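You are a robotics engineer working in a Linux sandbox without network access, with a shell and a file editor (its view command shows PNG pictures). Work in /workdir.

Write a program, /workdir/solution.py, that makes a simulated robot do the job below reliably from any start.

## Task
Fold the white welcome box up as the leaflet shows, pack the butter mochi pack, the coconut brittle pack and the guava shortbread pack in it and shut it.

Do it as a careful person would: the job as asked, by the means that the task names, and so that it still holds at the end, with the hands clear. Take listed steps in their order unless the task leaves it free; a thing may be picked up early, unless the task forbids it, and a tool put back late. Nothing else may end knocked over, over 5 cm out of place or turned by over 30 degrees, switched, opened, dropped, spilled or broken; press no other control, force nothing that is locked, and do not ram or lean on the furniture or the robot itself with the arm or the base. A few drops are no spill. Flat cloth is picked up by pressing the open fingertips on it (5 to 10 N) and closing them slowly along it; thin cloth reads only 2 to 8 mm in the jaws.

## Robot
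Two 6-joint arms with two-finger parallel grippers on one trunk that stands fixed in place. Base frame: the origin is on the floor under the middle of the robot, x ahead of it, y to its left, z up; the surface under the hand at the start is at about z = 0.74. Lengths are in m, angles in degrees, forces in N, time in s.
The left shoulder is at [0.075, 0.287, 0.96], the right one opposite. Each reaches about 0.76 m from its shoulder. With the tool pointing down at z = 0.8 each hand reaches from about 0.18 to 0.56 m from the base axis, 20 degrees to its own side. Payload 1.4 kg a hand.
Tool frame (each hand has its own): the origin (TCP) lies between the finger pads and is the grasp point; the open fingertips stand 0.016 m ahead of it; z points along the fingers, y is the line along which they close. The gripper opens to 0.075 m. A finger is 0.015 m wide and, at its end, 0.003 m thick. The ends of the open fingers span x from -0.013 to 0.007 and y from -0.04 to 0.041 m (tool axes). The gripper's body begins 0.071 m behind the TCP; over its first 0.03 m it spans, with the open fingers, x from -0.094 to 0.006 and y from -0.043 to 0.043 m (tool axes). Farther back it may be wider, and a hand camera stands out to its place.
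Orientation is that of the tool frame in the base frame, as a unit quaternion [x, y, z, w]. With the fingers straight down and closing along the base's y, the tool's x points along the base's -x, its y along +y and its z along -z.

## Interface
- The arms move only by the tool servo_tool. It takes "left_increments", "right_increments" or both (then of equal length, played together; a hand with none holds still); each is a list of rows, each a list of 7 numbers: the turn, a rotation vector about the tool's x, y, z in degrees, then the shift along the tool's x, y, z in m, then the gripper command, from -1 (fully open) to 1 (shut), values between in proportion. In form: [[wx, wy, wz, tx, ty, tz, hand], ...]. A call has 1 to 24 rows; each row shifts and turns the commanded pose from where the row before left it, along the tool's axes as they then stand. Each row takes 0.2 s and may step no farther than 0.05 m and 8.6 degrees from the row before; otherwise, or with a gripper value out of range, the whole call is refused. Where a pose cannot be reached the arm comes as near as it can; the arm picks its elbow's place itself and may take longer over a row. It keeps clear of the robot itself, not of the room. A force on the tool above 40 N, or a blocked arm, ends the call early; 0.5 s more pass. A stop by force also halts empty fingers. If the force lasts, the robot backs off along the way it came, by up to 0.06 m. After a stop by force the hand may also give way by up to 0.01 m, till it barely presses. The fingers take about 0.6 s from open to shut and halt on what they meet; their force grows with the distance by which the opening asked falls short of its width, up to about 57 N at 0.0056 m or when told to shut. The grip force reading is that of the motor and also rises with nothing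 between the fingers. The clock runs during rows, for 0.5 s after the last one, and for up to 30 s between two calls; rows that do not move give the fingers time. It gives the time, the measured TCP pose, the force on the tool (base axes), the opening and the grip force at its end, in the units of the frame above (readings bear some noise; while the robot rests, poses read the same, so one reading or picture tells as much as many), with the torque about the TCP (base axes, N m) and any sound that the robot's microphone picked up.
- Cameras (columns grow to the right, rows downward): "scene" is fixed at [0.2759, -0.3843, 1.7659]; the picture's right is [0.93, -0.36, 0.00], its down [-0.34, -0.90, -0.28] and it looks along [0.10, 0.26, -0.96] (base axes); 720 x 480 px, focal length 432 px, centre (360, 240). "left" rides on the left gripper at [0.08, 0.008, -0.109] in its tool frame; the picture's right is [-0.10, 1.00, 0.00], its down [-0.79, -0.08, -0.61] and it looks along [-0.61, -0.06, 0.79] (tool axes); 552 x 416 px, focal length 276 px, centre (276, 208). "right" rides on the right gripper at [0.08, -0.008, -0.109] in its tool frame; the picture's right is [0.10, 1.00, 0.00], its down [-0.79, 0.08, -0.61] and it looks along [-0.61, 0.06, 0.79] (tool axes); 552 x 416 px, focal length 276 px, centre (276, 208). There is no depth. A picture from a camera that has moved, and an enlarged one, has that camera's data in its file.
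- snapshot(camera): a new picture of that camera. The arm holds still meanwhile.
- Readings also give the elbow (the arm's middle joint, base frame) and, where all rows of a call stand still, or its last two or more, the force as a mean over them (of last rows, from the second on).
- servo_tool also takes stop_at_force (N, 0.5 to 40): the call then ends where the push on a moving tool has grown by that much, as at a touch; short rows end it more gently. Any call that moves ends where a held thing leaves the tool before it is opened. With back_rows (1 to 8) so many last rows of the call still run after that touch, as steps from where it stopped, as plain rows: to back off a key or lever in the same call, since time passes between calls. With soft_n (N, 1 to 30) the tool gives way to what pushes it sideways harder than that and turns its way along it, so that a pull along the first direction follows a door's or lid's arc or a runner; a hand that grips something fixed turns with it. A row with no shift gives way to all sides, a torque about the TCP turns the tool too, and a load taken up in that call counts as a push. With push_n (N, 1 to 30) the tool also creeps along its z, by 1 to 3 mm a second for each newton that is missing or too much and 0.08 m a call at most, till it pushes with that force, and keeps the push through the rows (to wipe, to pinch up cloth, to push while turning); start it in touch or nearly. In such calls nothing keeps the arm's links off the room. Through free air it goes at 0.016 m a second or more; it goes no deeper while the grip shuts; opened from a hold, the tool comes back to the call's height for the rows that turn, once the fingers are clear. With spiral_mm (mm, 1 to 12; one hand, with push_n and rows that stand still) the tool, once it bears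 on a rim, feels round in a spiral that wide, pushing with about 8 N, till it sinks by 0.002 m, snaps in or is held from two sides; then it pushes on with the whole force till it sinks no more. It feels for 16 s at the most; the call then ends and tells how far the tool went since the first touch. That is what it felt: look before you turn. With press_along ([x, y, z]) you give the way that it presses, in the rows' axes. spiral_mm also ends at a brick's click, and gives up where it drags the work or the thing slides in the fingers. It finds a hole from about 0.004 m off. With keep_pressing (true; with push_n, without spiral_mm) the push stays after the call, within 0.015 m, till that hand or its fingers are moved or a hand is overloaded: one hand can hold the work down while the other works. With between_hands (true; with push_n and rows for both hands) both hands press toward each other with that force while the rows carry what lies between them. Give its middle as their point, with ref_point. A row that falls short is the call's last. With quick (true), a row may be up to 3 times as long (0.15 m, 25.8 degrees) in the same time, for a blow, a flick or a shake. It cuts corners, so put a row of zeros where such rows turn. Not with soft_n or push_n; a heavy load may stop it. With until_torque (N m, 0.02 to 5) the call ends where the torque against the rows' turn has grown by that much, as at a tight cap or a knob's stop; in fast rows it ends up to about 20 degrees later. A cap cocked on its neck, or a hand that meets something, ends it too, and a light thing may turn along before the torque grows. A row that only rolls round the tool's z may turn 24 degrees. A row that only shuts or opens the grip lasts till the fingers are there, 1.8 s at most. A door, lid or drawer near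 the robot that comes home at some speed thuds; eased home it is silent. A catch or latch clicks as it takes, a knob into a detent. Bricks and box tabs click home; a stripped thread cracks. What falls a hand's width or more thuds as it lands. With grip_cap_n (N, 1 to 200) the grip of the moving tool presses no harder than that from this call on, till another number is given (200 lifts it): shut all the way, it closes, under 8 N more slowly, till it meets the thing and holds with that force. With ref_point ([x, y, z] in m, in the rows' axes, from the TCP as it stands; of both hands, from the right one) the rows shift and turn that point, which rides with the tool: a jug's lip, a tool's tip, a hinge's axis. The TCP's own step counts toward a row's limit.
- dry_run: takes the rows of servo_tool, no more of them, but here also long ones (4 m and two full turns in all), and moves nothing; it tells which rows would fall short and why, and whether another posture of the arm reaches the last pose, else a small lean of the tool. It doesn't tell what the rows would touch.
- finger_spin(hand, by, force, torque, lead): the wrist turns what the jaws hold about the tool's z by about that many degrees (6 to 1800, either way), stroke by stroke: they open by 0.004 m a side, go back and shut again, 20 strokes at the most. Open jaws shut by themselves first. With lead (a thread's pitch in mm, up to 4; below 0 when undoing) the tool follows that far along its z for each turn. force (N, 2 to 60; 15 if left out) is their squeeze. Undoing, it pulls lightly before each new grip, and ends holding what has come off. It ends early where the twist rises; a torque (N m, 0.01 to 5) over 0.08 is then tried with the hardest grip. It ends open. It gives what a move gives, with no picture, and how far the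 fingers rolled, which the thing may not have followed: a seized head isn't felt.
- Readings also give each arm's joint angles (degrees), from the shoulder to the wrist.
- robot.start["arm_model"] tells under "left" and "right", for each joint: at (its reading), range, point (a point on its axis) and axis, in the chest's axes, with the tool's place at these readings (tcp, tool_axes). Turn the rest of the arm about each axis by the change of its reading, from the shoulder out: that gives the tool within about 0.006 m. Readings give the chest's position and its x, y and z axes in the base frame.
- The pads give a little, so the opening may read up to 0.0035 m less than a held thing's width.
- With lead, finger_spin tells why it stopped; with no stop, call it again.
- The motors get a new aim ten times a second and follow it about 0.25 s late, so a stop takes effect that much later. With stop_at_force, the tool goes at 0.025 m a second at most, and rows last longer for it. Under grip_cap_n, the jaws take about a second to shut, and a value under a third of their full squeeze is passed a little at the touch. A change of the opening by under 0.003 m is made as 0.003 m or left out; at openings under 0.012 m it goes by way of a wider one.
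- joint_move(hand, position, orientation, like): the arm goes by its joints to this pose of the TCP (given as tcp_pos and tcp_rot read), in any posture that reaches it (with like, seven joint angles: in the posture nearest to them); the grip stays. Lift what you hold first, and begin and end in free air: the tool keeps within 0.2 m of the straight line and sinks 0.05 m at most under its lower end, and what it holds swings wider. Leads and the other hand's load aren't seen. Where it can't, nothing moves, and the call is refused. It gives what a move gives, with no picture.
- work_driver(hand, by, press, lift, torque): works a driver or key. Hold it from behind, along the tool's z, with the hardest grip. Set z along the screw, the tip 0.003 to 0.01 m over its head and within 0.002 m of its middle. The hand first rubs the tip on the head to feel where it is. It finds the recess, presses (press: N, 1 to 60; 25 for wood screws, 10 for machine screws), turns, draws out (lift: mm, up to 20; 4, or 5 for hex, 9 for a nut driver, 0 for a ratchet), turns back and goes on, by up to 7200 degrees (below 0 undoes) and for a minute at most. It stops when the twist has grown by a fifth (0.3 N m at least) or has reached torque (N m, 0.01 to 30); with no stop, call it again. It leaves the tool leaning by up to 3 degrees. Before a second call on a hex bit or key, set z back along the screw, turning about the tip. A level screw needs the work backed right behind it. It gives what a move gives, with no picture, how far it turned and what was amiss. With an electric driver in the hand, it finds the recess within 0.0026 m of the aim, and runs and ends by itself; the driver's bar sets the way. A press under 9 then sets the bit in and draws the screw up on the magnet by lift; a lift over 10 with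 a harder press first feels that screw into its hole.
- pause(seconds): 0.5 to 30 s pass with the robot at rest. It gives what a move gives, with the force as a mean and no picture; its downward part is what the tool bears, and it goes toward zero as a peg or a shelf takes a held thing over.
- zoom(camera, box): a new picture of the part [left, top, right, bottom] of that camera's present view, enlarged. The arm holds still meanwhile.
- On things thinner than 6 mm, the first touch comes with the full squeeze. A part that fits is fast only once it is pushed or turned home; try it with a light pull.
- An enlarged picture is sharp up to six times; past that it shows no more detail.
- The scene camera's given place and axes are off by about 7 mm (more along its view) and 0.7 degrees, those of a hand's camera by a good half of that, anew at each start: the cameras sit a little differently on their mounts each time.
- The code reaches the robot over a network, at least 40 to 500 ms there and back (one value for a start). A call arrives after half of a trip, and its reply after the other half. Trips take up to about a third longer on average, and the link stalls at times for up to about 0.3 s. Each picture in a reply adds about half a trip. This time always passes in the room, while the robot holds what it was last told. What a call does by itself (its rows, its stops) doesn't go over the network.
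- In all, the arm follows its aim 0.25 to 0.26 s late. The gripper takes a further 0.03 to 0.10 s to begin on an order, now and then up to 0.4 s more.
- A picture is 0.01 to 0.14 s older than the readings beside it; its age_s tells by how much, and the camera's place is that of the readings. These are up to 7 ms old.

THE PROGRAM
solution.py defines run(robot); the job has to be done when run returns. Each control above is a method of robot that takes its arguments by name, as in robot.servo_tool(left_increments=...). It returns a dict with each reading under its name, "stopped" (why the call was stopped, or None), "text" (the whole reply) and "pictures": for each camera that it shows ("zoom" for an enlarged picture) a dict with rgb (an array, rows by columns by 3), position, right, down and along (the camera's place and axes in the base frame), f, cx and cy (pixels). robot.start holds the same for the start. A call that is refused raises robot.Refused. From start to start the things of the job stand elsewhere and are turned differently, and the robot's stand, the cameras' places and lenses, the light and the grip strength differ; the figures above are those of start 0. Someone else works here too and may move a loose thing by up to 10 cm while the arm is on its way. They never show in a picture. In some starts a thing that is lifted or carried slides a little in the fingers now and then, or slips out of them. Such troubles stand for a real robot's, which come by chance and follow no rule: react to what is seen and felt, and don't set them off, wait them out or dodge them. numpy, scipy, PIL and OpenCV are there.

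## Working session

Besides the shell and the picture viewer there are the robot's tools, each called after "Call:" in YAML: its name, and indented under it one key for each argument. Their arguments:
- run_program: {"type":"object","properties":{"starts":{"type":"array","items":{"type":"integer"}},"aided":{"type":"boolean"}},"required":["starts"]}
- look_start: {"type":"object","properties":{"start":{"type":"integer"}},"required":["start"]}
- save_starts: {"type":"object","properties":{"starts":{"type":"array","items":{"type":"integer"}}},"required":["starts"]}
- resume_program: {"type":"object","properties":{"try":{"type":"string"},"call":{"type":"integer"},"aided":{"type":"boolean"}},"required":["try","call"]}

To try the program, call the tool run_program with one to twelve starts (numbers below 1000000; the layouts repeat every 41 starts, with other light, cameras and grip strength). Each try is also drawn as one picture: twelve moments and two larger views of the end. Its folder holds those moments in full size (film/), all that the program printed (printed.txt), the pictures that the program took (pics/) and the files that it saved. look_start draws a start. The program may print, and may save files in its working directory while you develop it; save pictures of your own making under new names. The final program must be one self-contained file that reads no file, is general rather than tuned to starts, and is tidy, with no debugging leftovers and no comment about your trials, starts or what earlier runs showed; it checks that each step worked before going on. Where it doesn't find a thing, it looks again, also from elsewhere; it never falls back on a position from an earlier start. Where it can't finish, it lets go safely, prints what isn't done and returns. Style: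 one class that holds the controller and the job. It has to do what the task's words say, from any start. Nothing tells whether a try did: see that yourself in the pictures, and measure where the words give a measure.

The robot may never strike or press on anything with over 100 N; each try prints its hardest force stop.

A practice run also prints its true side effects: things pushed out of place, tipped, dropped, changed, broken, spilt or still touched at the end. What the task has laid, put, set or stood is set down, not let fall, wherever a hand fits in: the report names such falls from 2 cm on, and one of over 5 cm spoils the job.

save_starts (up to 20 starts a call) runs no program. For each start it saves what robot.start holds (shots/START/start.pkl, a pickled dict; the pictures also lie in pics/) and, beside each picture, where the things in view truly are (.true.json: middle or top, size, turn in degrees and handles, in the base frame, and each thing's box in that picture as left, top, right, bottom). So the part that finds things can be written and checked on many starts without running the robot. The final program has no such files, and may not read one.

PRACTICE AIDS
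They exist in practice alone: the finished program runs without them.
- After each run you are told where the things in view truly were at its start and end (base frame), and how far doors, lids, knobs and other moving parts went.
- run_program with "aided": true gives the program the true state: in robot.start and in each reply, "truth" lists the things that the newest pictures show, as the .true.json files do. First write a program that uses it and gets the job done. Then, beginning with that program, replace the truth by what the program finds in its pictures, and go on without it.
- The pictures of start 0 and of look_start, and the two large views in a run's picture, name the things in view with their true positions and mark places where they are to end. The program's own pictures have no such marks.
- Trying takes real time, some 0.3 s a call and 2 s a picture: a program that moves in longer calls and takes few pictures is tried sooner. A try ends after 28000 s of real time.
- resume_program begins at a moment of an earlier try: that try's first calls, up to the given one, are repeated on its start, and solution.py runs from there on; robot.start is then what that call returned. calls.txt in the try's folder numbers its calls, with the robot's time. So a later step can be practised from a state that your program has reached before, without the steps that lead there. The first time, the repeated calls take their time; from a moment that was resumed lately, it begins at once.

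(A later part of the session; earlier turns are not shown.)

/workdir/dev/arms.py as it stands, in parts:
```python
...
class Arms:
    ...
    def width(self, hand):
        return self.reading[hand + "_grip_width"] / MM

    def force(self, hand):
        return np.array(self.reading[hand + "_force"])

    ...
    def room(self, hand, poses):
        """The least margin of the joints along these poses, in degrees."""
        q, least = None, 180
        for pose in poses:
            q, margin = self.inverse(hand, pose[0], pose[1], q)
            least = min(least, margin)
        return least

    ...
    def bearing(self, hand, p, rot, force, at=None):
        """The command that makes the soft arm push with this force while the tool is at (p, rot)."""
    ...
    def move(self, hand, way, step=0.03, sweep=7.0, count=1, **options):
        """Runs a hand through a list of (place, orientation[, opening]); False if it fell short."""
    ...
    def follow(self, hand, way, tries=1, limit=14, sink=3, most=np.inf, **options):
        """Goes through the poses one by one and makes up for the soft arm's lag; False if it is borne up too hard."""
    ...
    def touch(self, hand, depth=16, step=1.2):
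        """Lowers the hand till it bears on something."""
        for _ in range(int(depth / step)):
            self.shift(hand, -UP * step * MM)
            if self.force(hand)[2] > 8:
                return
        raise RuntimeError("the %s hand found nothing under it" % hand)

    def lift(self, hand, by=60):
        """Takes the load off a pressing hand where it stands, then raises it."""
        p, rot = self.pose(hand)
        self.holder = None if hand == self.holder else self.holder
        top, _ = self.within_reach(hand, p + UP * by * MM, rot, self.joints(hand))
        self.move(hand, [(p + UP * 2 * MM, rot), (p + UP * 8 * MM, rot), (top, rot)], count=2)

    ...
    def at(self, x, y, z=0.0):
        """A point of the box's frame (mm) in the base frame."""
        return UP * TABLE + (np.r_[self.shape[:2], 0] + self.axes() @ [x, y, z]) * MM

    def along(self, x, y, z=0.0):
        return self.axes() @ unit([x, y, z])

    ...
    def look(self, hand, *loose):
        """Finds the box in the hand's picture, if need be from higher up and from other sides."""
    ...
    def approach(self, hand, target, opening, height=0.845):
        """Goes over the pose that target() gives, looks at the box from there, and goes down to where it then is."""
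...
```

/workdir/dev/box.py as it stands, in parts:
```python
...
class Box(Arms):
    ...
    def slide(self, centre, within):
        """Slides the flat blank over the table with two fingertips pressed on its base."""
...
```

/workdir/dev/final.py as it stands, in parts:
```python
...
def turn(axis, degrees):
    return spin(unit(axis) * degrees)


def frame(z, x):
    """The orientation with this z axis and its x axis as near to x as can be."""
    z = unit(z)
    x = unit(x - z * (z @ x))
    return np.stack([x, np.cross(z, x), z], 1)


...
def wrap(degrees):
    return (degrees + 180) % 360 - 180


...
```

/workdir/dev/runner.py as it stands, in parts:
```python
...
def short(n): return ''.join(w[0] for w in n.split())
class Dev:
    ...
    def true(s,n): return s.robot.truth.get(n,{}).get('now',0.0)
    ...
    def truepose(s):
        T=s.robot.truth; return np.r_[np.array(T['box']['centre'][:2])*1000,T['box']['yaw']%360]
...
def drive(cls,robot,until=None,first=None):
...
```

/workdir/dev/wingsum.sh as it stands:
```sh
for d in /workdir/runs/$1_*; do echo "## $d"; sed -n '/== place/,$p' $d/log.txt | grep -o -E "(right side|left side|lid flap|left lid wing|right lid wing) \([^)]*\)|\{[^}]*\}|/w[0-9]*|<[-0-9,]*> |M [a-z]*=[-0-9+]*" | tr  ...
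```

Call:
run_program:
  starts: [7,12,14,16]
  aided: true

```text
start 7: the program ran to its end; ended at 496 s after 290 calls; force stops 0; side effects: none; picture: runs/097_start7/film.png
truly, at the start (base frame, m): white welcome box middle [0.433, -0.182, 0.741], turned -157.0 degrees; butter mochi pack middle [0.389, 0.157, 0.751], turned 85.0 degrees; white welcome box inside top [0.433, -0.183, 0.743], turned -157.0 degrees; coconut brittle pack middle [0.534, 0.199, 0.749], turned -95.0 degrees; guava shortbread pack middle [0.563, 0.099, 0.75], turned 105.0 degrees; white welcome box right front ear middle [0.285, -0.116, 0.741], turned to -0.0 degrees (shut 90.0, open 0.0); white welcome box front wall middle [0.388, -0.075, 0.741], turned to -0.0 degrees (shut 90.0, open 0.0); white welcome box wall top middle [0.377, -0.05, 0.741], turned to -0.0 degrees (shut 90.0, open 0.0); white welcome box right side middle [0.331, -0.225, 0.741], turned to 0.0 degrees (shut 90.0, open 0.0); white welcome box inner wall middle [0.367, -0.025, 0.741], turned to 0.0 degrees (shut 90.0, open 0.0); white welcome box left front ear middle [0.489, -0.03, 0.741], turned to -0.0 degrees (shut 90.0, open 0.0); white welcome box right back ear middle [0.376, -0.331, 0.741], turned to 0.0 degrees (shut 90.0, open 0.0); white welcome box left side middle [0.535, -0.139, 0.741], turned to 0.0 degrees (shut 90.0, open 0.0); white welcome box back wall middle [0.478, -0.288, 0.741], turned to -0.0 degrees (shut 90.0, open 0.0); white welcome box left back ear middle [0.579, -0.245, 0.741], turned to 0.0 degrees (shut 90.0, open 0.0); white welcome box right lid wing middle [0.429, -0.432, 0.741], turned to 0.0 degrees (shut 90.0, open 0.0)
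truly, at the end (base frame, m): white welcome box middle [0.441, -0.071, 0.742], turned -168.0 degrees; butter mochi pack middle [0.389, 0.157, 0.751], turned 85.0 degrees; white welcome box inside top [0.441, -0.072, 0.743], turned -168.0 degrees; coconut brittle pack middle [0.534, 0.199, 0.749], turned -95.0 degrees; guava shortbread pack middle [0.593, 0.114, 0.75], turned 110.0 degrees; white welcome box lid middle [0.49, -0.291, 0.741], turned to 0.0 degrees (shut 90.0, open 0.0); white welcome box left lid wing middle [0.589, -0.273, 0.746], turned to 13.4 degrees (shut 90.0, open 0.0); white welcome box lid flap middle [0.513, -0.394, 0.749], turned to 21.8 degrees (shut 90.0, open 0.0); white welcome box right lid wing middle [0.392, -0.316, 0.743], turned to 3.2 degrees (shut 90.0, open 0.0); white welcome box back wall middle [0.466, -0.184, 0.742], turned to -0.0 degrees (shut 90.0, open 0.0); white welcome box left back ear middle [0.573, -0.159, 0.746], turned to 0.0 degrees (shut 90.0, open 0.0); bamboo torch leaflet middle [0.758, -0.397, 0.873], turned 90.0 degrees; white welcome box right back ear middle [0.358, -0.207, 0.742], turned to 0.1 degrees (shut 90.0, open 0.0); white welcome box left side middle [0.549, -0.047, 0.746], turned to 11.3 degrees (shut 90.0, open 0.0); red syrup bottle middle [0.56, -0.615, 0.803], turned -94.0 degrees; white welcome box right side middle [0.333, -0.095, 0.742], turned to 0.1 degrees (shut 90.0, open 0.0)
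truly, parts that move: white welcome box right front ear turns from 90 (shut) to 0 (open) degrees: -0 at the start, -0 to 0.1 on the way, 0.1 at the end; white welcome box front wall turns from 90 (shut) to 0 (open) degrees: -0 at the start, -0 to 0.1 on the way, 0 at the end; white welcome box wall top turns from 90 (shut) to 0 (open) degrees: -0 at the start, -0 to -0 on the way, -0 at the end; white welcome box right side turns from 90 (shut) to 0 (open) degrees: 0 at the start, 0 to 3.5 on the way, 0.1 at the end; white welcome box inner wall turns from 90 (shut) to 0 (open) degrees: 0 at the start, 0 to 0 on the way, -0 at the end; white welcome box left front ear turns from 90 (shut) to 0 (open) degrees: -0 at the start, -0 to 1.4 on the way, 1.3 at the end; white welcome box right back ear turns from 90 (shut) to 0 (open) degrees: 0 at the start, 0 to 0.1 on the way, 0.1 at the end; white welcome box left side turns from 90 (shut) to 0 (open) degrees: 0 at the start, 0 to 11.3 on the way, 11.3 at the end
find_blank@4 calibrate@42 place@43 wing@290
 [290] t496 [0.441, -0.071] -168.0  llw=13 ls=11 lf=22 rlw=3

start 12: the program ran to its end; ended at 468 s after 315 calls; force stops 0; side effects: none; picture: runs/097_start12/film.png
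truly, at the start (base frame, m): white welcome box middle [0.466, -0.237, 0.741], turned 180.0 degrees; butter mochi pack middle [0.315, -0.006, 0.751], turned 147.0 degrees; white welcome box inside top [0.466, -0.239, 0.743], turned 180.0 degrees; coconut brittle pack middle [0.523, 0.09, 0.749], turned -98.0 degrees; guava shortbread pack middle [0.493, 0.006, 0.75], turned 94.0 degrees; white welcome box right side middle [0.355, -0.237, 0.741], turned to 0.0 degrees (shut 90.0, open 0.0); white welcome box right front ear middle [0.356, -0.12, 0.741], turned to -0.0 degrees (shut 90.0, open 0.0); white welcome box right back ear middle [0.355, -0.352, 0.741], turned to 0.0 degrees (shut 90.0, open 0.0); white welcome box front wall middle [0.466, -0.122, 0.741], turned to -0.0 degrees (shut 90.0, open 0.0); white welcome box wall top middle [0.466, -0.094, 0.741], turned to -0.0 degrees (shut 90.0, open 0.0); white welcome box back wall middle [0.465, -0.353, 0.741], turned to -0.0 degrees (shut 90.0, open 0.0); white welcome box inner wall middle [0.466, -0.067, 0.741], turned to 0.0 degrees (shut 90.0, open 0.0); white welcome box right lid wing middle [0.364, -0.467, 0.741], turned to 0.0 degrees (shut 90.0, open 0.0); white welcome box left side middle [0.576, -0.238, 0.741], turned to 0.0 degrees (shut 90.0, open 0.0); white welcome box left front ear middle [0.577, -0.12, 0.741], turned to -0.0 degrees (shut 90.0, open 0.0); white welcome box lid middle [0.465, -0.464, 0.741], turned to 0.0 degrees (shut 90.0, open 0.0)
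truly, at the end (base frame, m): white welcome box middle [0.441, -0.117, 0.742], turned 175.0 degrees; butter mochi pack middle [0.275, 0.053, 0.751], turned 139.0 degrees; white welcome box inside top [0.44, -0.118, 0.743], turned 175.0 degrees; coconut brittle pack middle [0.539, 0.133, 0.749], turned -106.0 degrees; guava shortbread pack middle [0.523, 0.095, 0.75], turned 74.0 degrees; white welcome box lid middle [0.422, -0.342, 0.741], turned to 0.0 degrees (shut 90.0, open 0.0); white welcome box lid flap middle [0.413, -0.447, 0.748], turned to 20.0 degrees (shut 90.0, open 0.0); white welcome box left lid wing middle [0.522, -0.354, 0.742], turned to 3.0 degrees (shut 90.0, open 0.0); white welcome box right lid wing middle [0.322, -0.337, 0.747], turned to 17.6 degrees (shut 90.0, open 0.0); white welcome box back wall middle [0.431, -0.232, 0.742], turned to -0.1 degrees (shut 90.0, open 0.0); white welcome box left back ear middle [0.541, -0.241, 0.742], turned to 0.0 degrees (shut 90.0, open 0.0); white welcome box right back ear middle [0.321, -0.222, 0.746], turned to 0.0 degrees (shut 90.0, open 0.0); bamboo torch leaflet middle [0.706, -0.496, 0.873], turned 90.0 degrees; white welcome box left side middle [0.551, -0.126, 0.742], turned to 1.1 degrees (shut 90.0, open 0.0); white welcome box right side middle [0.331, -0.108, 0.746], turned to 10.3 degrees (shut 90.0, open 0.0); red syrup bottle middle [0.51, -0.715, 0.803], turned -94.0 degrees
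truly, parts that move: white welcome box right side turns from 90 (shut) to 0 (open) degrees: 0 at the start, 0 to 10.3 on the way, 10.3 at the end; white welcome box right front ear turns from 90 (shut) to 0 (open) degrees: -0 at the start, -0 to 1.4 on the way, 0.6 at the end; white welcome box right back ear turns from 90 (shut) to 0 (open) degrees: 0 at the start, 0 to 0 on the way, 0 at the end; white welcome box front wall turns from 90 (shut) to 0 (open) degrees: -0 at the start, -0 to 0.6 on the way, 0.1 at the end; white welcome box wall top turns from 90 (shut) to 0 (open) degrees: -0 at the start, -0 to 0.6 on the way, 0.5 at the end; white welcome box back wall turns from 90 (shut) to 0 (open) degrees: -0 at the start, -0.1 to -0 on the way, -0.1 at the end; white welcome box inner wall turns from 90 (shut) to 0 (open) degrees: 0 at the start, 0 to 0.5 on the way, 0.5 at the end; white welcome box right lid wing turns from 90 (shut) to 0 (open) degrees: 0 at the start, 0 to 38.1 on the way, 17.6 at the end
find_blank@4 calibrate@39 place@40 wing@315
 [315] t468 [0.441, -0.117] 175.0  llw=3 lf=20 rlw=18 rs=10

start 14: the program ran to its end; ended at 444 s after 306 calls; force stops 5, the hardest at 42 N; side effects: none; picture: runs/097_start14/film.png
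truly, at the start (base frame, m): white welcome box middle [0.492, -0.24, 0.741], turned 152.0 degrees; butter mochi pack middle [0.403, 0.119, 0.751], turned -93.0 degrees; white welcome box inside top [0.491, -0.241, 0.743], turned 152.0 degrees; coconut brittle pack middle [0.598, 0.014, 0.749], turned -116.0 degrees; guava shortbread pack middle [0.443, 0.018, 0.75], turned 117.0 degrees; white welcome box right side middle [0.395, -0.187, 0.741], turned to 0.0 degrees (shut 90.0, open 0.0); white welcome box right back ear middle [0.34, -0.288, 0.741], turned to 0.0 degrees (shut 90.0, open 0.0); white welcome box back wall middle [0.437, -0.341, 0.741], turned to -0.0 degrees (shut 90.0, open 0.0); white welcome box right front ear middle [0.451, -0.084, 0.741], turned to -0.0 degrees (shut 90.0, open 0.0); white welcome box right lid wing middle [0.295, -0.394, 0.741], turned to 0.0 degrees (shut 90.0, open 0.0); white welcome box front wall middle [0.547, -0.138, 0.741], turned to -0.0 degrees (shut 90.0, open 0.0); white welcome box lid middle [0.385, -0.439, 0.741], turned to 0.0 degrees (shut 90.0, open 0.0); white welcome box wall top middle [0.56, -0.114, 0.741], turned to -0.0 degrees (shut 90.0, open 0.0); white welcome box left side middle [0.59, -0.292, 0.741], turned to 0.0 degrees (shut 90.0, open 0.0); white welcome box inner wall middle [0.573, -0.09, 0.741], turned to 0.0 degrees (shut 90.0, open 0.0); white welcome box left back ear middle [0.535, -0.393, 0.741], turned to 0.0 degrees (shut 90.0, open 0.0)
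truly, at the end (base frame, m): white welcome box middle [0.347, -0.094, 0.748], turned 180.0 degrees; butter mochi pack middle [0.402, 0.155, 0.751], turned -95.0 degrees; white welcome box inside top [0.347, -0.096, 0.75], turned 180.0 degrees; coconut brittle pack middle [0.61, 0.032, 0.749], turned -137.0 degrees; guava shortbread pack middle [0.408, 0.111, 0.75], turned 85.0 degrees; white welcome box lid middle [0.347, -0.32, 0.742], turned to 1.6 degrees (shut 90.0, open 0.0); white welcome box left lid wing middle [0.447, -0.324, 0.746], turned to 10.3 degrees (shut 90.0, open 0.0); white welcome box lid flap middle [0.346, -0.425, 0.748], turned to 20.3 degrees (shut 90.0, open 0.0); white welcome box back wall middle [0.347, -0.21, 0.742], turned to 1.8 degrees (shut 90.0, open 0.0); white welcome box right lid wing middle [0.246, -0.324, 0.741], turned to -0.2 degrees (shut 90.0, open 0.0); white welcome box left back ear middle [0.457, -0.21, 0.743], turned to 1.3 degrees (shut 90.0, open 0.0); white welcome box right back ear middle [0.236, -0.209, 0.744], turned to 0.0 degrees (shut 90.0, open 0.0); white welcome box left side middle [0.457, -0.094, 0.749], turned to 0.1 degrees (shut 90.0, open 0.0); white welcome box right side middle [0.236, -0.094, 0.751], turned to 7.1 degrees (shut 90.0, open 0.0); white welcome box front wall middle [0.347, 0.021, 0.756], turned to 0.8 degrees (shut 90.0, open 0.0); white welcome box inner wall middle [0.347, 0.075, 0.76], turned to 0.2 degrees (shut 90.0, open 0.0)
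truly, parts that move: white welcome box right side turns from 90 (shut) to 0 (open) degrees: 0 at the start, 0 to 7.1 on the way, 7.1 at the end; white welcome box right back ear turns from 90 (shut) to 0 (open) degrees: 0 at the start, 0 to 0 on the way, 0 at the end; white welcome box back wall turns from 90 (shut) to 0 (open) degrees: -0 at the start, -0.6 to 1.8 on the way, 1.8 at the end; white welcome box right front ear turns from 90 (shut) to 0 (open) degrees: -0 at the start, -0 to 0.1 on the way, 0.1 at the end; white welcome box right lid wing turns from 90 (shut) to 0 (open) degrees: 0 at the start, -0.2 to 0 on the way, -0.2 at the end; white welcome box front wall turns from 90 (shut) to 0 (open) degrees: -0 at the start, -0 to 0.9 on the way, 0.8 at the end; white welcome box lid turns from 90 (shut) to 0 (open) degrees: 0 at the start, -1.3 to 1.6 on the way, 1.6 at the end; white welcome box wall top turns from 90 (shut) to 0 (open) degrees: -0 at the start, -0 to 0.2 on the way, 0.2 at the end
find_blank@4 calibrate@34 place@35 wing@306
 [306] t444 [0.347, -0.094] 180.0 tilt 3 bw=2 llw=10 l=2 lf=20 rs=7

start 16: the program ran to its end; ended at 518 s after 274 calls; force stops 0; side effects: none; picture: runs/097_start16/film.png
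truly, at the start (base frame, m): white welcome box middle [0.419, -0.211, 0.741], turned 161.0 degrees; butter mochi pack middle [0.37, 0.08, 0.751], turned 145.0 degrees; white welcome box inside top [0.418, -0.213, 0.743], turned 161.0 degrees; coconut brittle pack middle [0.505, 0.145, 0.749], turned -81.0 degrees; guava shortbread pack middle [0.532, 0.058, 0.75], turned -108.0 degrees; white welcome box right side middle [0.315, -0.174, 0.741], turned to 0.0 degrees (shut 90.0, open 0.0); white welcome box right front ear middle [0.354, -0.063, 0.741], turned to -0.0 degrees (shut 90.0, open 0.0); white welcome box right back ear middle [0.276, -0.283, 0.741], turned to 0.0 degrees (shut 90.0, open 0.0); white welcome box back wall middle [0.38, -0.32, 0.741], turned to -0.0 degrees (shut 90.0, open 0.0); white welcome box inner wall middle [0.476, -0.051, 0.741], turned to 0.0 degrees (shut 90.0, open 0.0); white welcome box front wall middle [0.458, -0.102, 0.741], turned to -0.0 degrees (shut 90.0, open 0.0); white welcome box wall top middle [0.467, -0.076, 0.741], turned to -0.0 degrees (shut 90.0, open 0.0); white welcome box right lid wing middle [0.248, -0.394, 0.741], turned to 0.0 degrees (shut 90.0, open 0.0); white welcome box left side middle [0.523, -0.248, 0.741], turned to 0.0 degrees (shut 90.0, open 0.0); white welcome box lid middle [0.344, -0.424, 0.741], turned to 0.0 degrees (shut 90.0, open 0.0); white welcome box left back ear middle [0.485, -0.356, 0.741], turned to 0.0 degrees (shut 90.0, open 0.0)
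truly, at the end (base frame, m): white welcome box middle [0.45, -0.096, 0.742], turned 169.0 degrees; butter mochi pack middle [0.373, 0.132, 0.751], turned 145.0 degrees; white welcome box inside top [0.449, -0.098, 0.743], turned 169.0 degrees; coconut brittle pack middle [0.506, 0.156, 0.749], turned -83.0 degrees; guava shortbread pack middle [0.556, 0.103, 0.75], turned -101.0 degrees; white welcome box lid middle [0.406, -0.318, 0.741], turned to 0.0 degrees (shut 90.0, open 0.0); white welcome box left lid wing middle [0.504, -0.341, 0.746], turned to 14.7 degrees (shut 90.0, open 0.0); white welcome box lid flap middle [0.386, -0.421, 0.748], turned to 19.3 degrees (shut 90.0, open 0.0); white welcome box right lid wing middle [0.306, -0.302, 0.742], turned to 0.1 degrees (shut 90.0, open 0.0); white welcome box back wall middle [0.427, -0.21, 0.742], turned to -0.0 degrees (shut 90.0, open 0.0); white welcome box left back ear middle [0.535, -0.231, 0.748], turned to 0.0 degrees (shut 90.0, open 0.0); white welcome box right back ear middle [0.319, -0.188, 0.742], turned to 0.1 degrees (shut 90.0, open 0.0); white welcome box left side middle [0.557, -0.118, 0.748], turned to 15.8 degrees (shut 90.0, open 0.0); white welcome box right side middle [0.341, -0.075, 0.742], turned to 0.1 degrees (shut 90.0, open 0.0); bamboo torch leaflet middle [0.756, -0.446, 0.873], turned 90.0 degrees; red syrup bottle middle [0.56, -0.665, 0.803], turned -94.0 degrees
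truly, parts that move: white welcome box right side turns from 90 (shut) to 0 (open) degrees: 0 at the start, 0 to 3.3 on the way, 0.1 at the end; white welcome box right front ear turns from 90 (shut) to 0 (open) degrees: -0 at the start, -0 to 1.4 on the way, 0.6 at the end; white welcome box right back ear turns from 90 (shut) to 0 (open) degrees: 0 at the start, 0 to 0.1 on the way, 0.1 at the end; white welcome box back wall turns from 90 (shut) to 0 (open) degrees: -0 at the start, -0.1 to -0 on the way, -0 at the end; white welcome box inner wall turns from 90 (shut) to 0 (open) degrees: 0 at the start, 0 to 0.3 on the way, 0.2 at the end; white welcome box front wall turns from 90 (shut) to 0 (open) degrees: -0 at the start, -0 to 0.5 on the way, -0 at the end; white welcome box wall top turns from 90 (shut) to 0 (open) degrees: -0 at the start, -0 to 0.4 on the way, 0.3 at the end; white welcome box right lid wing turns from 90 (shut) to 0 (open) degrees: 0 at the start, 0 to 3.2 on the way, 0.1 at the end
find_blank@4 calibrate@41 place@42 wing@274
 [274] t518 [0.45, -0.096] 169.0  llw=15 ls=16 lf=19
```

```bash
cd /workdir; bash dev/wingsum.sh 097
```

```text
## /workdir/runs/097_start12
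/w75 <-25,-2,-1>  right side (0, -1),71,71 {p10 d2.9},61 <-3,1,0> ,59,59,52,48,48,35 <4,-1,0>  M rs=10+2
,74 <-55,1,0>  <-2,0,0>  left side (0, 1),71,71 {p13 d2.2},62,60,60,51,51,50,37 <-12,1,0>  M ls=1+1
,74 <31,75,-1> ,75 <5,23,-1> ,75 <1,11,0>  lid flap (0, 1),62,62 {p14 d3.1},55 <0,-2,0> ,53,53,48,48,47,36 <-1,8,1>  M lf=20+0
 left lid wing (0, -1),62,62 {p13 d3.4},53,53,43,42,42,26 <-7,5,-3>  M llw=3-1
,75 <40,0,0>  right lid wing (0, 1),62,62 {p12 d3.1},53,46,46,39,38,38,37 M rlw=18+2
 ## /workdir/runs/097_start14
/w75 <-18,-1,1>  right side (0, -1),69,69 {?},60 <-2,1,0> ,56,56,48,47,47,34 <4,-3,0>  <-4,-2,0>  M rs=6+2
,74,74,74 <-2,1,0>  left side (-8, -1),70,70 {?},62 <2,-1,0> ,62 {?},54,51 {?},51,38 <-6,4,-1>  <-4,0,0>  M ls=0+0
,75 <-26,83,9> ,74 <-9,30,3>  lid flap (0, 1),62,62 {p15 d3.0},54,54,47,44,44,36 <-2,11,1>  M lf=20+2
 left lid wing (0, 1),62,62 {p12 d2.4},53,52,44,42,42,27 <-10,1,0>  <-2,0,-1>  M llw=10-0
,75 <27,-1,1>  right lid wing (0, -1),62,62 {p11 d0.4},54,46,38,29 <-2,1,0> ,20,12,2 <-55,14,7> ,0 <-4,0,-1> ,0 <-14,3,2> ,0 <-4,0,-1> ,0 <-2,0,0> ,0 <-7,4,6>  <-5,1,2>  M rlw=-0-2
 ## /workdir/runs/097_start16
right side (0, -1),70,70 {p10 d2.4},62 <-2,1,0> ,57,57,49,48,48,37 <8,-2,-1>  M rs=0+2
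,75 <-26,0,2>  left side (0, 1),71,71 {p15 d2.7},62,62,54,51,51,38 <-6,2,1>  <-3,0,0>  M ls=16+0
,75 <20,81,2> ,75 <1,18,1>  lid flap (0, 1),62,62 {p14 d2.4},54 <-1,-2,0> ,52,52,50,49,49,34 <1,6,0>  M lf=19+1
 left lid wing (0, 1),63,63 {p16 d2.9},55,55,46,44,44,30 <-2,1,0>  M llw=15-1
,75 <34,10,2>  right lid wing (0, -1),62,62 {p12 d2.7},59,51 <-3,0,0> ,51,42,41,41,30 <10,0,1>  M rlw=0+2
 ## /workdir/runs/097_start7
right side (0, 1),70,70 {p10 d1.8},61 <-3,-1,0> ,56,56,50,47,47,37 <11,3,-1>  M rs=0+0
,75 <-39,-9,-3>  left side (0, 1),71,71 {p12 d3.2},61,61,51,50,50,38 <-6,-3,0>  M ls=11-1
,75 <18,95,-7> ,75 <1,13,-1>  lid flap (0, 1),62,62 {p15 d3.4},54 <0,-2,0> ,54,46,45,45,35 <-3,4,0>  <-1,3,0>  M lf=22+2
 left lid wing (0, 1),62,62 {p13 d3.3},54 <2,0,0> ,53,45,45,44,29 <-8,-2,0>  M llw=13+1
,75 <33,7,-1>  right lid wing (0, 1),61,61 {p12 d3.4},53,50,49,41,40,39,28 <3,3,2>  M rlw=3+1
 
```

```bash
cd /workdir/dev; cat > exp_slip.py <<'E'
import sys; sys.path.insert(0,'/workdir/dev')
from box import *; from runner import *
class W(Dev,Box):
    verbose=False
    def trial(self,name,bias=0,cap=14,load=25,shove=5,pitch=0,inset=14,gap=9,count=1,pre=0):
        hand='right'; _,point,outward,depth=CREASES[name]; opening=min(75,depth+inset+gap); level=bias-np.degrees(CARD/opening)
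        self.robot.snapshot(camera='scene'); t=self.truepose(); self.shape[:3]=t+self.off
        def pose(lean,width,pitch,side,up=0.0):
            inward=-self.along(*outward); axis=np.cross(UP,inward)
            rot=turn(axis,lean)@turn(inward,pitch)@frame(-UP,side*axis)
            middle=self.at(*point,CARD+up)+(inward*inset-turn(axis,lean)@inward*width/2)*MM
            return middle-rot@[0.007 if side*pitch<0 else -0.008 if pitch else 0,0,TIP],rot
        if self.side is None:
            self.side=max((1,-1),key=lambda s:self.room(hand,[pose(level,opening,0,s,15),pose(32,depth,0,s)]))
            self.approach(hand,lambda:pose(level,opening,pitch,self.side,4),opening); self.off=self.shape[:3]-self.truepose(); self.off[2]=wrap(self.off[2])
        else: self.follow(hand,[(*pose(level,opening,pitch,self.side,u),opening) for u in (20,12,4)])
        grip=pitch,self.side
        self.touch(hand)
        pivot=self.at(*point,CARD)-self.along(*outward)*inset*MM
        borne=self.bearing(hand,*pose(level,opening,*grip),-self.force(hand)[2]*UP,pivot); up=(self.command[hand][0]-borne[0])[2]/MM
        def pressed(lean,width,shove=0.0,short=0.0):
            return (*self.bearing(hand,*pose(lean,width,*grip,up),-load*UP-shove*self.along(*outward),pivot),width-short)
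        def press(*step,gain=0.15,**o):
            nonlocal up
            self.move(hand,[pressed(*step)],**o); up=np.clip(up-gain*(load-self.force(hand)[2]),-8,12)
        for c in (4,1): press(level,opening,gain=0.3,count=c,grip_cap_n=200)
        def tilt():
            r=self.pose(hand)[1]; return np.degrees(np.arcsin(-r[:,2]@-self.along(*outward)))
        out=['t%.1f'%tilt()]; ws=[]
        for _ in range(4):
            before=self.width(hand); press(level,before-2,pre,8,count=2,grip_cap_n=cap)
            if before-self.width(hand)<1: break
        out.append('p%.0f t%.1f a%.1f F%.0f |'%(self.width(hand)-depth,tilt(),self.true(name),self.force(hand)[2]))
        pinned=self.width(hand)-depth; leans=np.array([4.5,9]); rises=pinned*sin(leans); widths=pinned*cos(leans)+np.sqrt(depth**2-rises**2)-leans/9
        self.move(hand,[pressed(level+l,w,shove,8) for l,w in zip(leans,widths)],sweep=4.8,count=count)
        out.append('a%.1f p%.0f t%.1f F%.0f'%(self.true(name),self.width(hand)-depth,tilt(),self.force(hand)[2]))
        self.move(hand,[pressed(level+9,opening)],count=2,grip_cap_n=200); self.lift(hand,20)
        print('\n#',short(name),dict(bias=bias,cap=cap,load=load,shove=shove,pitch=pitch,count=count,pre=pre),*out,'drag',(self.truepose()-t).round(),'rest %.1f'%self.true(name))
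    def place(s): s.row=np.clip(-0.08,s.shape[1]*MM+0.0,s.shape[1]*MM+0.04)
    def wing(s):
        for name,x in (('left lid wing',0.41),('right lid wing',0.44)):
            s.side=None; s.off=0
            for k,o in enumerate(TRIALS):
                if k%6==0:
                    s.lift('right',60); s.look('right'); s.slide(np.array([x,s.row]),18); s.side=None
                s.trial(name,**o)
    def steps(s): return [s.find_blank,s.calibrate,s.place,s.wing]
TRIALS=[dict(bias=b) for b in (1.5,0.75,0,-0.75,-1.5,-2.25)]+[dict(bias=b,cap=7) for b in (1,0,-1)]+[dict(bias=b,load=32) for b in (0,-1,-2)]+[dict(bias=b,pitch=8) for b in (0,-1)]+[dict(bias=b,shove=10,pre=8) for b in (0,-1)]+[dict(bias=0,count=3),dict(bias=0,shove=0)]
E
cat > ../solution.py <<'E'
import sys; sys.path.insert(0,'/workdir/dev')
from exp_slip import *
def run(robot):
    j=drive(W,robot)
E
```

```text
(no output)
```

Call:
run_program:
  starts: [14,16]
  aided: true

```text
start 14: the program ran to its end; ended at 568 s after 491 calls; force stops 1, the hardest at 40 N; side effects: wb box front is still touched; wb box left front ear is still touched; picture: runs/098_start14/film.png
truly, at the start (base frame, m): white welcome box middle [0.492, -0.24, 0.741], turned 152.0 degrees; butter mochi pack middle [0.403, 0.119, 0.751], turned -93.0 degrees; white welcome box inside top [0.491, -0.241, 0.743], turned 152.0 degrees; coconut brittle pack middle [0.598, 0.014, 0.749], turned -116.0 degrees; guava shortbread pack middle [0.443, 0.018, 0.75], turned 117.0 degrees; white welcome box right side middle [0.395, -0.187, 0.741], turned to 0.0 degrees (shut 90.0, open 0.0); white welcome box right back ear middle [0.34, -0.288, 0.741], turned to 0.0 degrees (shut 90.0, open 0.0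); white welcome box back wall middle [0.437, -0.341, 0.741], turned to -0.0 degrees (shut 90.0, open 0.0); white welcome box right front ear middle [0.451, -0.084, 0.741], turned to -0.0 degrees (shut 90.0, open 0.0); white welcome box right lid wing middle [0.295, -0.394, 0.741], turned to 0.0 degrees (shut 90.0, open 0.0); white welcome box front wall middle [0.547, -0.138, 0.741], turned to -0.0 degrees (shut 90.0, open 0.0); white welcome box lid middle [0.385, -0.439, 0.741], turned to 0.0 degrees (shut 90.0, open 0.0); white welcome box wall top middle [0.56, -0.114, 0.741], turned to -0.0 degrees (shut 90.0, open 0.0); white welcome box left side middle [0.59, -0.292, 0.741], turned to 0.0 degrees (shut 90.0, open 0.0); white welcome box inner wall middle [0.573, -0.09, 0.741], turned to 0.0 degrees (shut 90.0, open 0.0); white welcome box left back ear middle [0.535, -0.393, 0.741], turned to 0.0 degrees (shut 90.0, open 0.0)
truly, at the end (base frame, m): white welcome box middle [0.117, -0.257, 0.087], turned -16.0 degrees; butter mochi pack middle [0.403, 0.119, 0.751], turned -93.0 degrees; white welcome box inside top [0.116, -0.258, 0.085], turned -16.0 degrees; coconut brittle pack middle [0.598, 0.014, 0.749], turned -116.0 degrees; guava shortbread pack middle [0.435, 0.034, 0.75], turned 102.0 degrees
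truly, parts that move: white welcome box right side turns from 90 (shut) to 0 (open) degrees: 0 at the start, 0 to 0.3 on the way, 0.3 at the end; white welcome box right back ear turns from 90 (shut) to 0 (open) degrees: 0 at the start, 0 to 0.1 on the way, 0.1 at the end; white welcome box back wall turns from 90 (shut) to 0 (open) degrees: -0 at the start, -0.1 to 0.1 on the way, -0 at the end; white welcome box right front ear turns from 90 (shut) to 0 (open) degrees: -0 at the start, -0 to -0 on the way, 0 at the end; white welcome box right lid wing turns from 90 (shut) to 0 (open) degrees: 0 at the start, 0 to 14.5 on the way, 0.1 at the end; white welcome box front wall turns from 90 (shut) to 0 (open) degrees: -0 at the start, -0.4 to 0.1 on the way, -0 at the end; white welcome box lid turns from 90 (shut) to 0 (open) degrees: 0 at the start, 0 to 0.1 on the way, 0.1 at the end; white welcome box wall top turns from 90 (shut) to 0 (open) degrees: -0 at the start, -0 to -0 on the way, 0 at the end
find_blank@4 calibrate@34 place@35 FAIL the right hand found nothing under it
 [491] t568 [0.117, -0.257] -16.0 tilt 159

start 16: the program ran to its end; ended at 1075 s after 739 calls; force stops 0; side effects: none; picture: runs/098_start16/film.png
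truly, at the start (base frame, m): white welcome box middle [0.419, -0.211, 0.741], turned 161.0 degrees; butter mochi pack middle [0.37, 0.08, 0.751], turned 145.0 degrees; white welcome box inside top [0.418, -0.213, 0.743], turned 161.0 degrees; coconut brittle pack middle [0.505, 0.145, 0.749], turned -81.0 degrees; guava shortbread pack middle [0.532, 0.058, 0.75], turned -108.0 degrees; white welcome box right side middle [0.315, -0.174, 0.741], turned to 0.0 degrees (shut 90.0, open 0.0); white welcome box right front ear middle [0.354, -0.063, 0.741], turned to -0.0 degrees (shut 90.0, open 0.0); white welcome box right back ear middle [0.276, -0.283, 0.741], turned to 0.0 degrees (shut 90.0, open 0.0); white welcome box back wall middle [0.38, -0.32, 0.741], turned to -0.0 degrees (shut 90.0, open 0.0); white welcome box inner wall middle [0.476, -0.051, 0.741], turned to 0.0 degrees (shut 90.0, open 0.0); white welcome box front wall middle [0.458, -0.102, 0.741], turned to -0.0 degrees (shut 90.0, open 0.0); white welcome box wall top middle [0.467, -0.076, 0.741], turned to -0.0 degrees (shut 90.0, open 0.0); white welcome box right lid wing middle [0.248, -0.394, 0.741], turned to 0.0 degrees (shut 90.0, open 0.0); white welcome box left side middle [0.523, -0.248, 0.741], turned to 0.0 degrees (shut 90.0, open 0.0); white welcome box lid middle [0.344, -0.424, 0.741], turned to 0.0 degrees (shut 90.0, open 0.0); white welcome box left back ear middle [0.485, -0.356, 0.741], turned to 0.0 degrees (shut 90.0, open 0.0)
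truly, at the end (base frame, m): white welcome box middle [0.477, -0.189, 0.742], turned 168.0 degrees; butter mochi pack middle [0.37, 0.08, 0.751], turned 145.0 degrees; white welcome box inside top [0.477, -0.19, 0.743], turned 168.0 degrees; coconut brittle pack middle [0.505, 0.145, 0.749], turned -81.0 degrees; guava shortbread pack middle [0.532, 0.058, 0.75], turned -108.0 degrees; white welcome box right lid wing middle [0.332, -0.393, 0.742], turned to 0.1 degrees (shut 90.0, open 0.0); white welcome box lid middle [0.431, -0.41, 0.741], turned to 0.0 degrees (shut 90.0, open 0.0); white welcome box right back ear middle [0.346, -0.279, 0.742], turned to 0.0 degrees (shut 90.0, open 0.0); white welcome box lid flap middle [0.41, -0.514, 0.742], turned to 0.1 degrees (shut 90.0, open 0.0); white welcome box back wall middle [0.454, -0.302, 0.742], turned to -0.0 degrees (shut 90.0, open 0.0); white welcome box left lid wing middle [0.529, -0.434, 0.742], turned to 0.1 degrees (shut 90.0, open 0.0); white welcome box right side middle [0.369, -0.166, 0.742], turned to 0.0 degrees (shut 90.0, open 0.0); white welcome box left back ear middle [0.562, -0.324, 0.742], turned to 0.0 degrees (shut 90.0, open 0.0); white welcome box left side middle [0.586, -0.211, 0.742], turned to 0.0 degrees (shut 90.0, open 0.0); white welcome box right front ear middle [0.393, -0.051, 0.742], turned to 0.0 degrees (shut 90.0, open 0.0); red syrup bottle middle [0.56, -0.665, 0.803], turned -94.0 degrees
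truly, parts that move: white welcome box right side turns from 90 (shut) to 0 (open) degrees: 0 at the start, 0 to 0 on the way, 0 at the end; white welcome box right front ear turns from 90 (shut) to 0 (open) degrees: -0 at the start, -0 to -0 on the way, 0 at the end; white welcome box right back ear turns from 90 (shut) to 0 (open) degrees: 0 at the start, 0 to 0 on the way, 0 at the end; white welcome box back wall turns from 90 (shut) to 0 (open) degrees: -0 at the start, -0.1 to -0 on the way, -0 at the end; white welcome box inner wall turns from 90 (shut) to 0 (open) degrees: 0 at the start, 0 to 0 on the way, -0 at the end; white welcome box front wall turns from 90 (shut) to 0 (open) degrees: -0 at the start, -0 to 0.1 on the way, -0 at the end; white welcome box wall top turns from 90 (shut) to 0 (open) degrees: -0 at the start, -0 to -0 on the way, -0 at the end; white welcome box right lid wing turns from 90 (shut) to 0 (open) degrees: 0 at the start, 0 to 13.5 on the way, 0.1 at the end
find_blank@4 calibrate@41 place@42 wing@739
 [739] t1075 [0.477, -0.189] 168.0
```

```bash
cd /workdir; for d in runs/098_*; do echo $d; grep -E "^#|FAIL|Error" $d/log.txt | sed "s/'//g; s/[{}]//g; s/: /=/g; s/cap=14, //; s/load=25, //; s/shove=5, //; s/pitch=0, //; s/count=1, //; s/pre=0//"; done
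```

```text
runs/098_start14
# llw bias=1.5,  t-2.0 p13 t-1.8 a1.7 F25 | a0.1 p2 t5.4 F25 drag [-1.  0.  0.] rest 0.1
# llw bias=0.75,  t-2.4 p10 t-2.1 a1.7 F26 | a13.4 p10 t5.7 F26 drag [-1.  1.  0.] rest 0.1
# llw bias=0,  t-3.2 p10 t-2.5 a2.2 F25 | a13.7 p10 t5.1 F26 drag [ 0. -1. -1.] rest 0.1
# llw bias=-0.75,  t-3.6 p12 t-3.0 a1.3 F23 | a13.7 p11 t5.1 F25 drag [-1. -1.  0.] rest 0.1
# llw bias=-1.5,  t-4.3 p8 t-3.4 a0.9 F21 | a11.8 p7 t4.6 F24 drag [-2.  0.  1.] rest 0.1
# llw bias=-2.25,  t-4.6 p1 t-3.1 a1.5 F22 | a11.0 p1 t5.0 F25 drag [-4. -1.  0.] rest 0.1
# llw bias=1, cap=7,  t-2.4 p14 t-2.1 a1.7 F25 | a0.1 p5 t4.7 F26 drag [0. 1. 0.] rest 0.2
# llw bias=0, cap=7,  t-3.0 p13 t-3.0 a1.5 F24 | a12.9 p12 t4.8 F26 drag [0. 0. 0.] rest 0.1
# llw bias=-1, cap=7,  t-3.7 p9 t-3.4 a1.0 F24 | a11.9 p9 t4.2 F26 drag [ 1.  0. -1.] rest 0.1
# llw bias=0, load=32,  t-3.4 p15 t-3.4 a1.0 F30 | a13.3 p14 t4.5 F37 drag [-1.  1.  0.] rest 0.1
# llw bias=-1, load=32,  t-4.2 p12 t-3.4 a1.6 F29 | a13.5 p11 t4.6 F33 drag [1. 0. 0.] rest 0.1
# llw bias=-2, load=32,  t-4.9 p7 t-3.5 a1.7 F28 | a12.3 p7 t4.5 F32 drag [1. 0. 0.] rest 0.2
# llw bias=0, pitch=8,  t-3.0 p13 t-2.5 a1.4 F22 | a13.3 p13 t5.5 F25 drag [-2. -1.  0.] rest 0.1
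# llw bias=-1, pitch=8,  t-3.6 p12 t-2.9 a1.1 F22 | a12.9 p11 t5.3 F25 drag [-2. -2.  0.] rest 0.1
# llw bias=0, shove=10, pre=8 t-2.9 p14 t-3.9 a1.8 F25 | a11.2 p13 t3.1 F28 drag [-11.   3.   1.] rest 0.1
# llw bias=-1, shove=10, pre=8 t-3.9 p8 t-4.2 a1.4 F25 | a7.7 p6 t1.2 F28 drag [-20.   4.   0.] rest 0.2
# llw bias=0, count=3,  t-3.2 p12 t-2.8 a1.8 F24 | a14.0 p12 t5.2 F26 drag [ 1. -1.  0.] rest 0.1
# llw bias=0, shove=0,  t-3.0 p12 t-3.0 a1.3 F25 | a13.1 p11 t5.4 F26 drag [ 0. -1.  0.] rest 0.1
# rlw bias=1.5,  t0.0 p14 t0.5 a1.3 F27 | a13.4 p13 t7.8 F26 drag [-1.  0.  0.] rest 0.1
# rlw bias=0.75,  t-0.5 p15 t0.0 a1.8 F26 | a14.4 p14 t7.5 F24 drag [-1.  0.  0.] rest 0.1
# rlw bias=0,  t-1.2 p16 t-0.9 a1.2 F25 | a13.8 p15 t6.8 F23 drag [-1.  0.  0.] rest 0.1
# rlw bias=-0.75,  t-1.5 p16 t-1.0 a1.5 F28 | a14.5 p15 t6.3 F25 drag [-3. -1. -1.] rest 0.1
# rlw bias=-1.5,  t-1.4 p-13 t3.9 a0.1 F2 | a0.1 p-22 t6.4 F7 drag [-332.  -60.  182.] rest 0.1
FAIL the right hand found nothing under it
runs/098_start16
# llw bias=1.5,  t-1.1 p14 t-0.9 a1.4 F24 | a0.9 p3 t6.0 F26 drag [0. 0. 0.] rest 0.9
# llw bias=0.75,  t-1.9 p14 t-1.9 a2.3 F24 | a14.7 p14 t5.8 F28 drag [0. 0. 0.] rest 0.1
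# llw bias=0,  t-2.6 p14 t-2.7 a0.8 F23 | a13.3 p13 t5.5 F27 drag [1. 0. 0.] rest 0.1
# llw bias=-0.75,  t-3.5 p11 t-2.4 a1.5 F24 | a13.3 p11 t5.6 F26 drag [0. 0. 1.] rest 0.1
# llw bias=-1.5,  t-4.0 p6 t-2.4 a1.5 F22 | a11.8 p5 t5.3 F26 drag [ 2. -1.  0.] rest 0.1
# llw bias=-2.25,  t-4.6 p2 t-2.5 a1.3 F22 | a10.9 p2 t5.5 F24 drag [1. 0. 0.] rest 0.1
# llw bias=1, cap=7,  t-1.6 p14 t-1.6 a1.4 F24 | a0.1 p9 t6.1 F29 drag [0. 0. 0.] rest 0.1
# llw bias=0, cap=7,  t-2.2 p14 t-2.4 a1.3 F24 | a12.1 p14 t5.5 F27 drag [0. 0. 0.] rest 0.2
# llw bias=-1, cap=7,  t-3.1 p13 t-2.7 a1.2 F22 | a13.5 p13 t5.6 F26 drag [2. 0. 0.] rest 0.1
# llw bias=0, load=32,  t-3.0 p15 t-2.3 a1.7 F31 | a14.2 p14 t5.4 F34 drag [0. 0. 0.] rest 0.1
# llw bias=-1, load=32,  t-3.2 p15 t-2.5 a1.5 F30 | a14.5 p14 t5.5 F30 drag [ 3. -1.  0.] rest 0.1
# llw bias=-2, load=32,  t-4.2 p11 t-2.7 a1.5 F30 | a13.1 p10 t5.3 F27 drag [ 2. -1.  1.] rest 0.1
# llw bias=0, pitch=8,  t-2.7 p15 t-2.5 a0.9 F25 | a13.7 p15 t5.4 F27 drag [0. 0. 0.] rest 0.1
# llw bias=-1, pitch=8,  t-3.5 p12 t-2.5 a1.2 F23 | a13.1 p12 t5.4 F27 drag [ 2. -1.  0.] rest 0.1
# llw bias=0, shove=10, pre=8 t-2.5 p16 t-3.1 a1.5 F26 | a13.2 p15 t4.5 F26 drag [-2.  2.  0.] rest 0.1
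# llw bias=-1, shove=10, pre=8 t-3.7 p11 t-3.1 a1.7 F25 | a10.4 p10 t4.1 F25 drag [-3.  2. -1.] rest 0.1
# llw bias=0, count=3,  t-2.8 p16 t-2.1 a1.5 F23 | a14.1 p15 t5.7 F26 drag [0. 0. 0.] rest 0.1
# llw bias=0, shove=0,  t-2.3 p16 t-2.3 a1.5 F25 | a13.7 p15 t6.3 F25 drag [0. 0. 0.] rest 0.1
# rlw bias=1.5,  t-0.5 p12 t-0.1 a1.8 F24 | a13.5 p11 t7.6 F23 drag [0. 0. 0.] rest 0.1
# rlw bias=0.75,  t-1.2 p13 t-0.8 a1.3 F25 | a13.4 p12 t6.8 F22 drag [-1.  0.  0.] rest 0.1
# rlw bias=0,  t-1.6 p11 t-0.8 a1.2 F26 | a13.0 p11 t7.0 F19 drag [-3.  0.  0.] rest 0.1
# rlw bias=-0.75,  t-2.5 p7 t-1.3 a0.7 F25 | a11.8 p7 t6.8 F19 drag [ 0. -1.  0.] rest 0.1
# rlw bias=-1.5,  t-3.3 p4 t-1.2 a1.5 F26 | a11.8 p3 t7.0 F16 drag [-1.  0.  0.] rest 0.2
# rlw bias=-2.25,  t-4.1 p1 t-1.4 a1.6 F25 | a10.7 p1 t6.3 F16 drag [ 1. -2. -1.] rest 0.1
# rlw bias=1, cap=7,  t-1.3 p13 t-0.6 a1.2 F25 | a11.6 p12 t6.9 F23 drag [-1.  0.  0.] rest 0.2
# rlw bias=0, cap=7,  t-1.9 p11 t-0.7 a0.8 F26 | a11.5 p11 t6.7 F19 drag [-2. -1.  0.] rest 0.1
# rlw bias=-1, cap=7,  t-3.0 p21 t-2.8 a0.1 F24 | a0.2 p12 t4.3 F20 drag [0. 0. 0.] rest 0.2
# rlw bias=0, load=32,  t-1.3 p20 t-1.1 a0.3 F37 | a0.3 p10 t5.3 F27 drag [-1. -1.  0.] rest 0.3
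# rlw bias=-1, load=32,  t-3.0 p20 t-2.6 a0.3 F33 | a0.4 p11 t4.7 F29 drag [0. 0. 0.] rest 0.4
# rlw bias=-2, load=32,  t-3.9 p20 t-3.6 a0.4 F34 | a0.4 p11 t3.1 F28 drag [-1.  0.  0.] rest 0.4
# rlw bias=0, pitch=8,  t-2.1 p11 t-1.1 a0.7 F25 | a12.5 p11 t6.4 F24 drag [-2. -1.  0.] rest 0.1
# rlw bias=-1, pitch=8,  t-3.0 p14 t-2.0 a0.2 F31 | a12.6 p13 t5.3 F23 drag [-2.  1.  0.] rest 0.1
# rlw bias=0, shove=10, pre=8 t-2.0 p13 t-2.6 a1.1 F29 | a-0.0 p5 t-0.2 F6 drag [11. -4.  0.] rest -0.0
# rlw bias=-1, shove=10, pre=8 t-2.7 p6 t-1.9 a1.7 F27 | a0.7 p-3 t-1.7 F5 drag [29. -4.  3.] rest 0.5
# rlw bias=0, count=3,  t-2.1 p10 t-0.6 a2.2 F26 | a13.1 p10 t6.9 F20 drag [-3. -2.  0.] rest 0.1
# rlw bias=0, shove=0,  t-2.1 p11 t-0.7 a1.6 F25 | a12.9 p10 t7.5 F24 drag [-2. -2. -1.] rest 0.1
```

```bash
cd /workdir; tail -8 runs/098_start14/log.txt | cut -c1-400; tail -32 runs/098_start14/calls.txt | cut -c1-220
```

```text
# rlw {'bias': 0, 'cap': 14, 'load': 25, 'shove': 5, 'pitch': 0, 'count': 1, 'pre': 0} t-1.2 p16 t-0.9 a1.2 F25 | a13.8 p15 t6.8 F23 drag [-1.  0.  0.] rest 0.1

# rlw {'bias': -0.75, 'cap': 14, 'load': 25, 'shove': 5, 'pitch': 0, 'count': 1, 'pre': 0} t-1.5 p16 t-1.0 a1.5 F28 | a14.5 p15 t6.3 F25 drag [-3. -1. -1.] rest 0.1
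 >>474 heard: thud

# rlw {'bias': -1.5, 'cap': 14, 'load': 25, 'shove': 5, 'pitch': 0, 'count': 1, 'pre': 0} t-1.4 p-13 t3.9 a0.1 F2 | a0.1 p-22 t6.4 F7 drag [-332.  -60.  182.] rest 0.1
 >>476 right : row 23 (row 23: joint 6 at its end ; short by 0.005 m and 2.0 degrees)
FAIL the right hand found nothing under it
460 536.2 s snapshot
461 537.3 s servo_tool
462 538.1 s servo_tool
463 538.9 s servo_tool
464 539.7 s servo_tool
465 540.5 s servo_tool
466 541.9 s servo_tool
467 542.7 s servo_tool
468 543.7 s servo_tool
469 544.7 s servo_tool
470 545.7 s servo_tool
471 546.7 s servo_tool
472 548.2 s servo_tool
473 549.2 s servo_tool
474 551.0 s servo_tool
475 551.1 s snapshot
476 556.4 s servo_tool
477 557.2 s servo_tool
478 558.0 s servo_tool
479 558.8 s servo_tool
480 559.6 s servo_tool
481 560.4 s servo_tool
482 561.2 s servo_tool
483 562.0 s servo_tool
484 562.8 s servo_tool
485 563.6 s servo_tool
486 564.4 s servo_tool
487 565.2 s servo_tool
488 566.0 s servo_tool
489 566.8 s servo_tool
490 567.6 s servo_tool
491 568.4 s servo_tool
```

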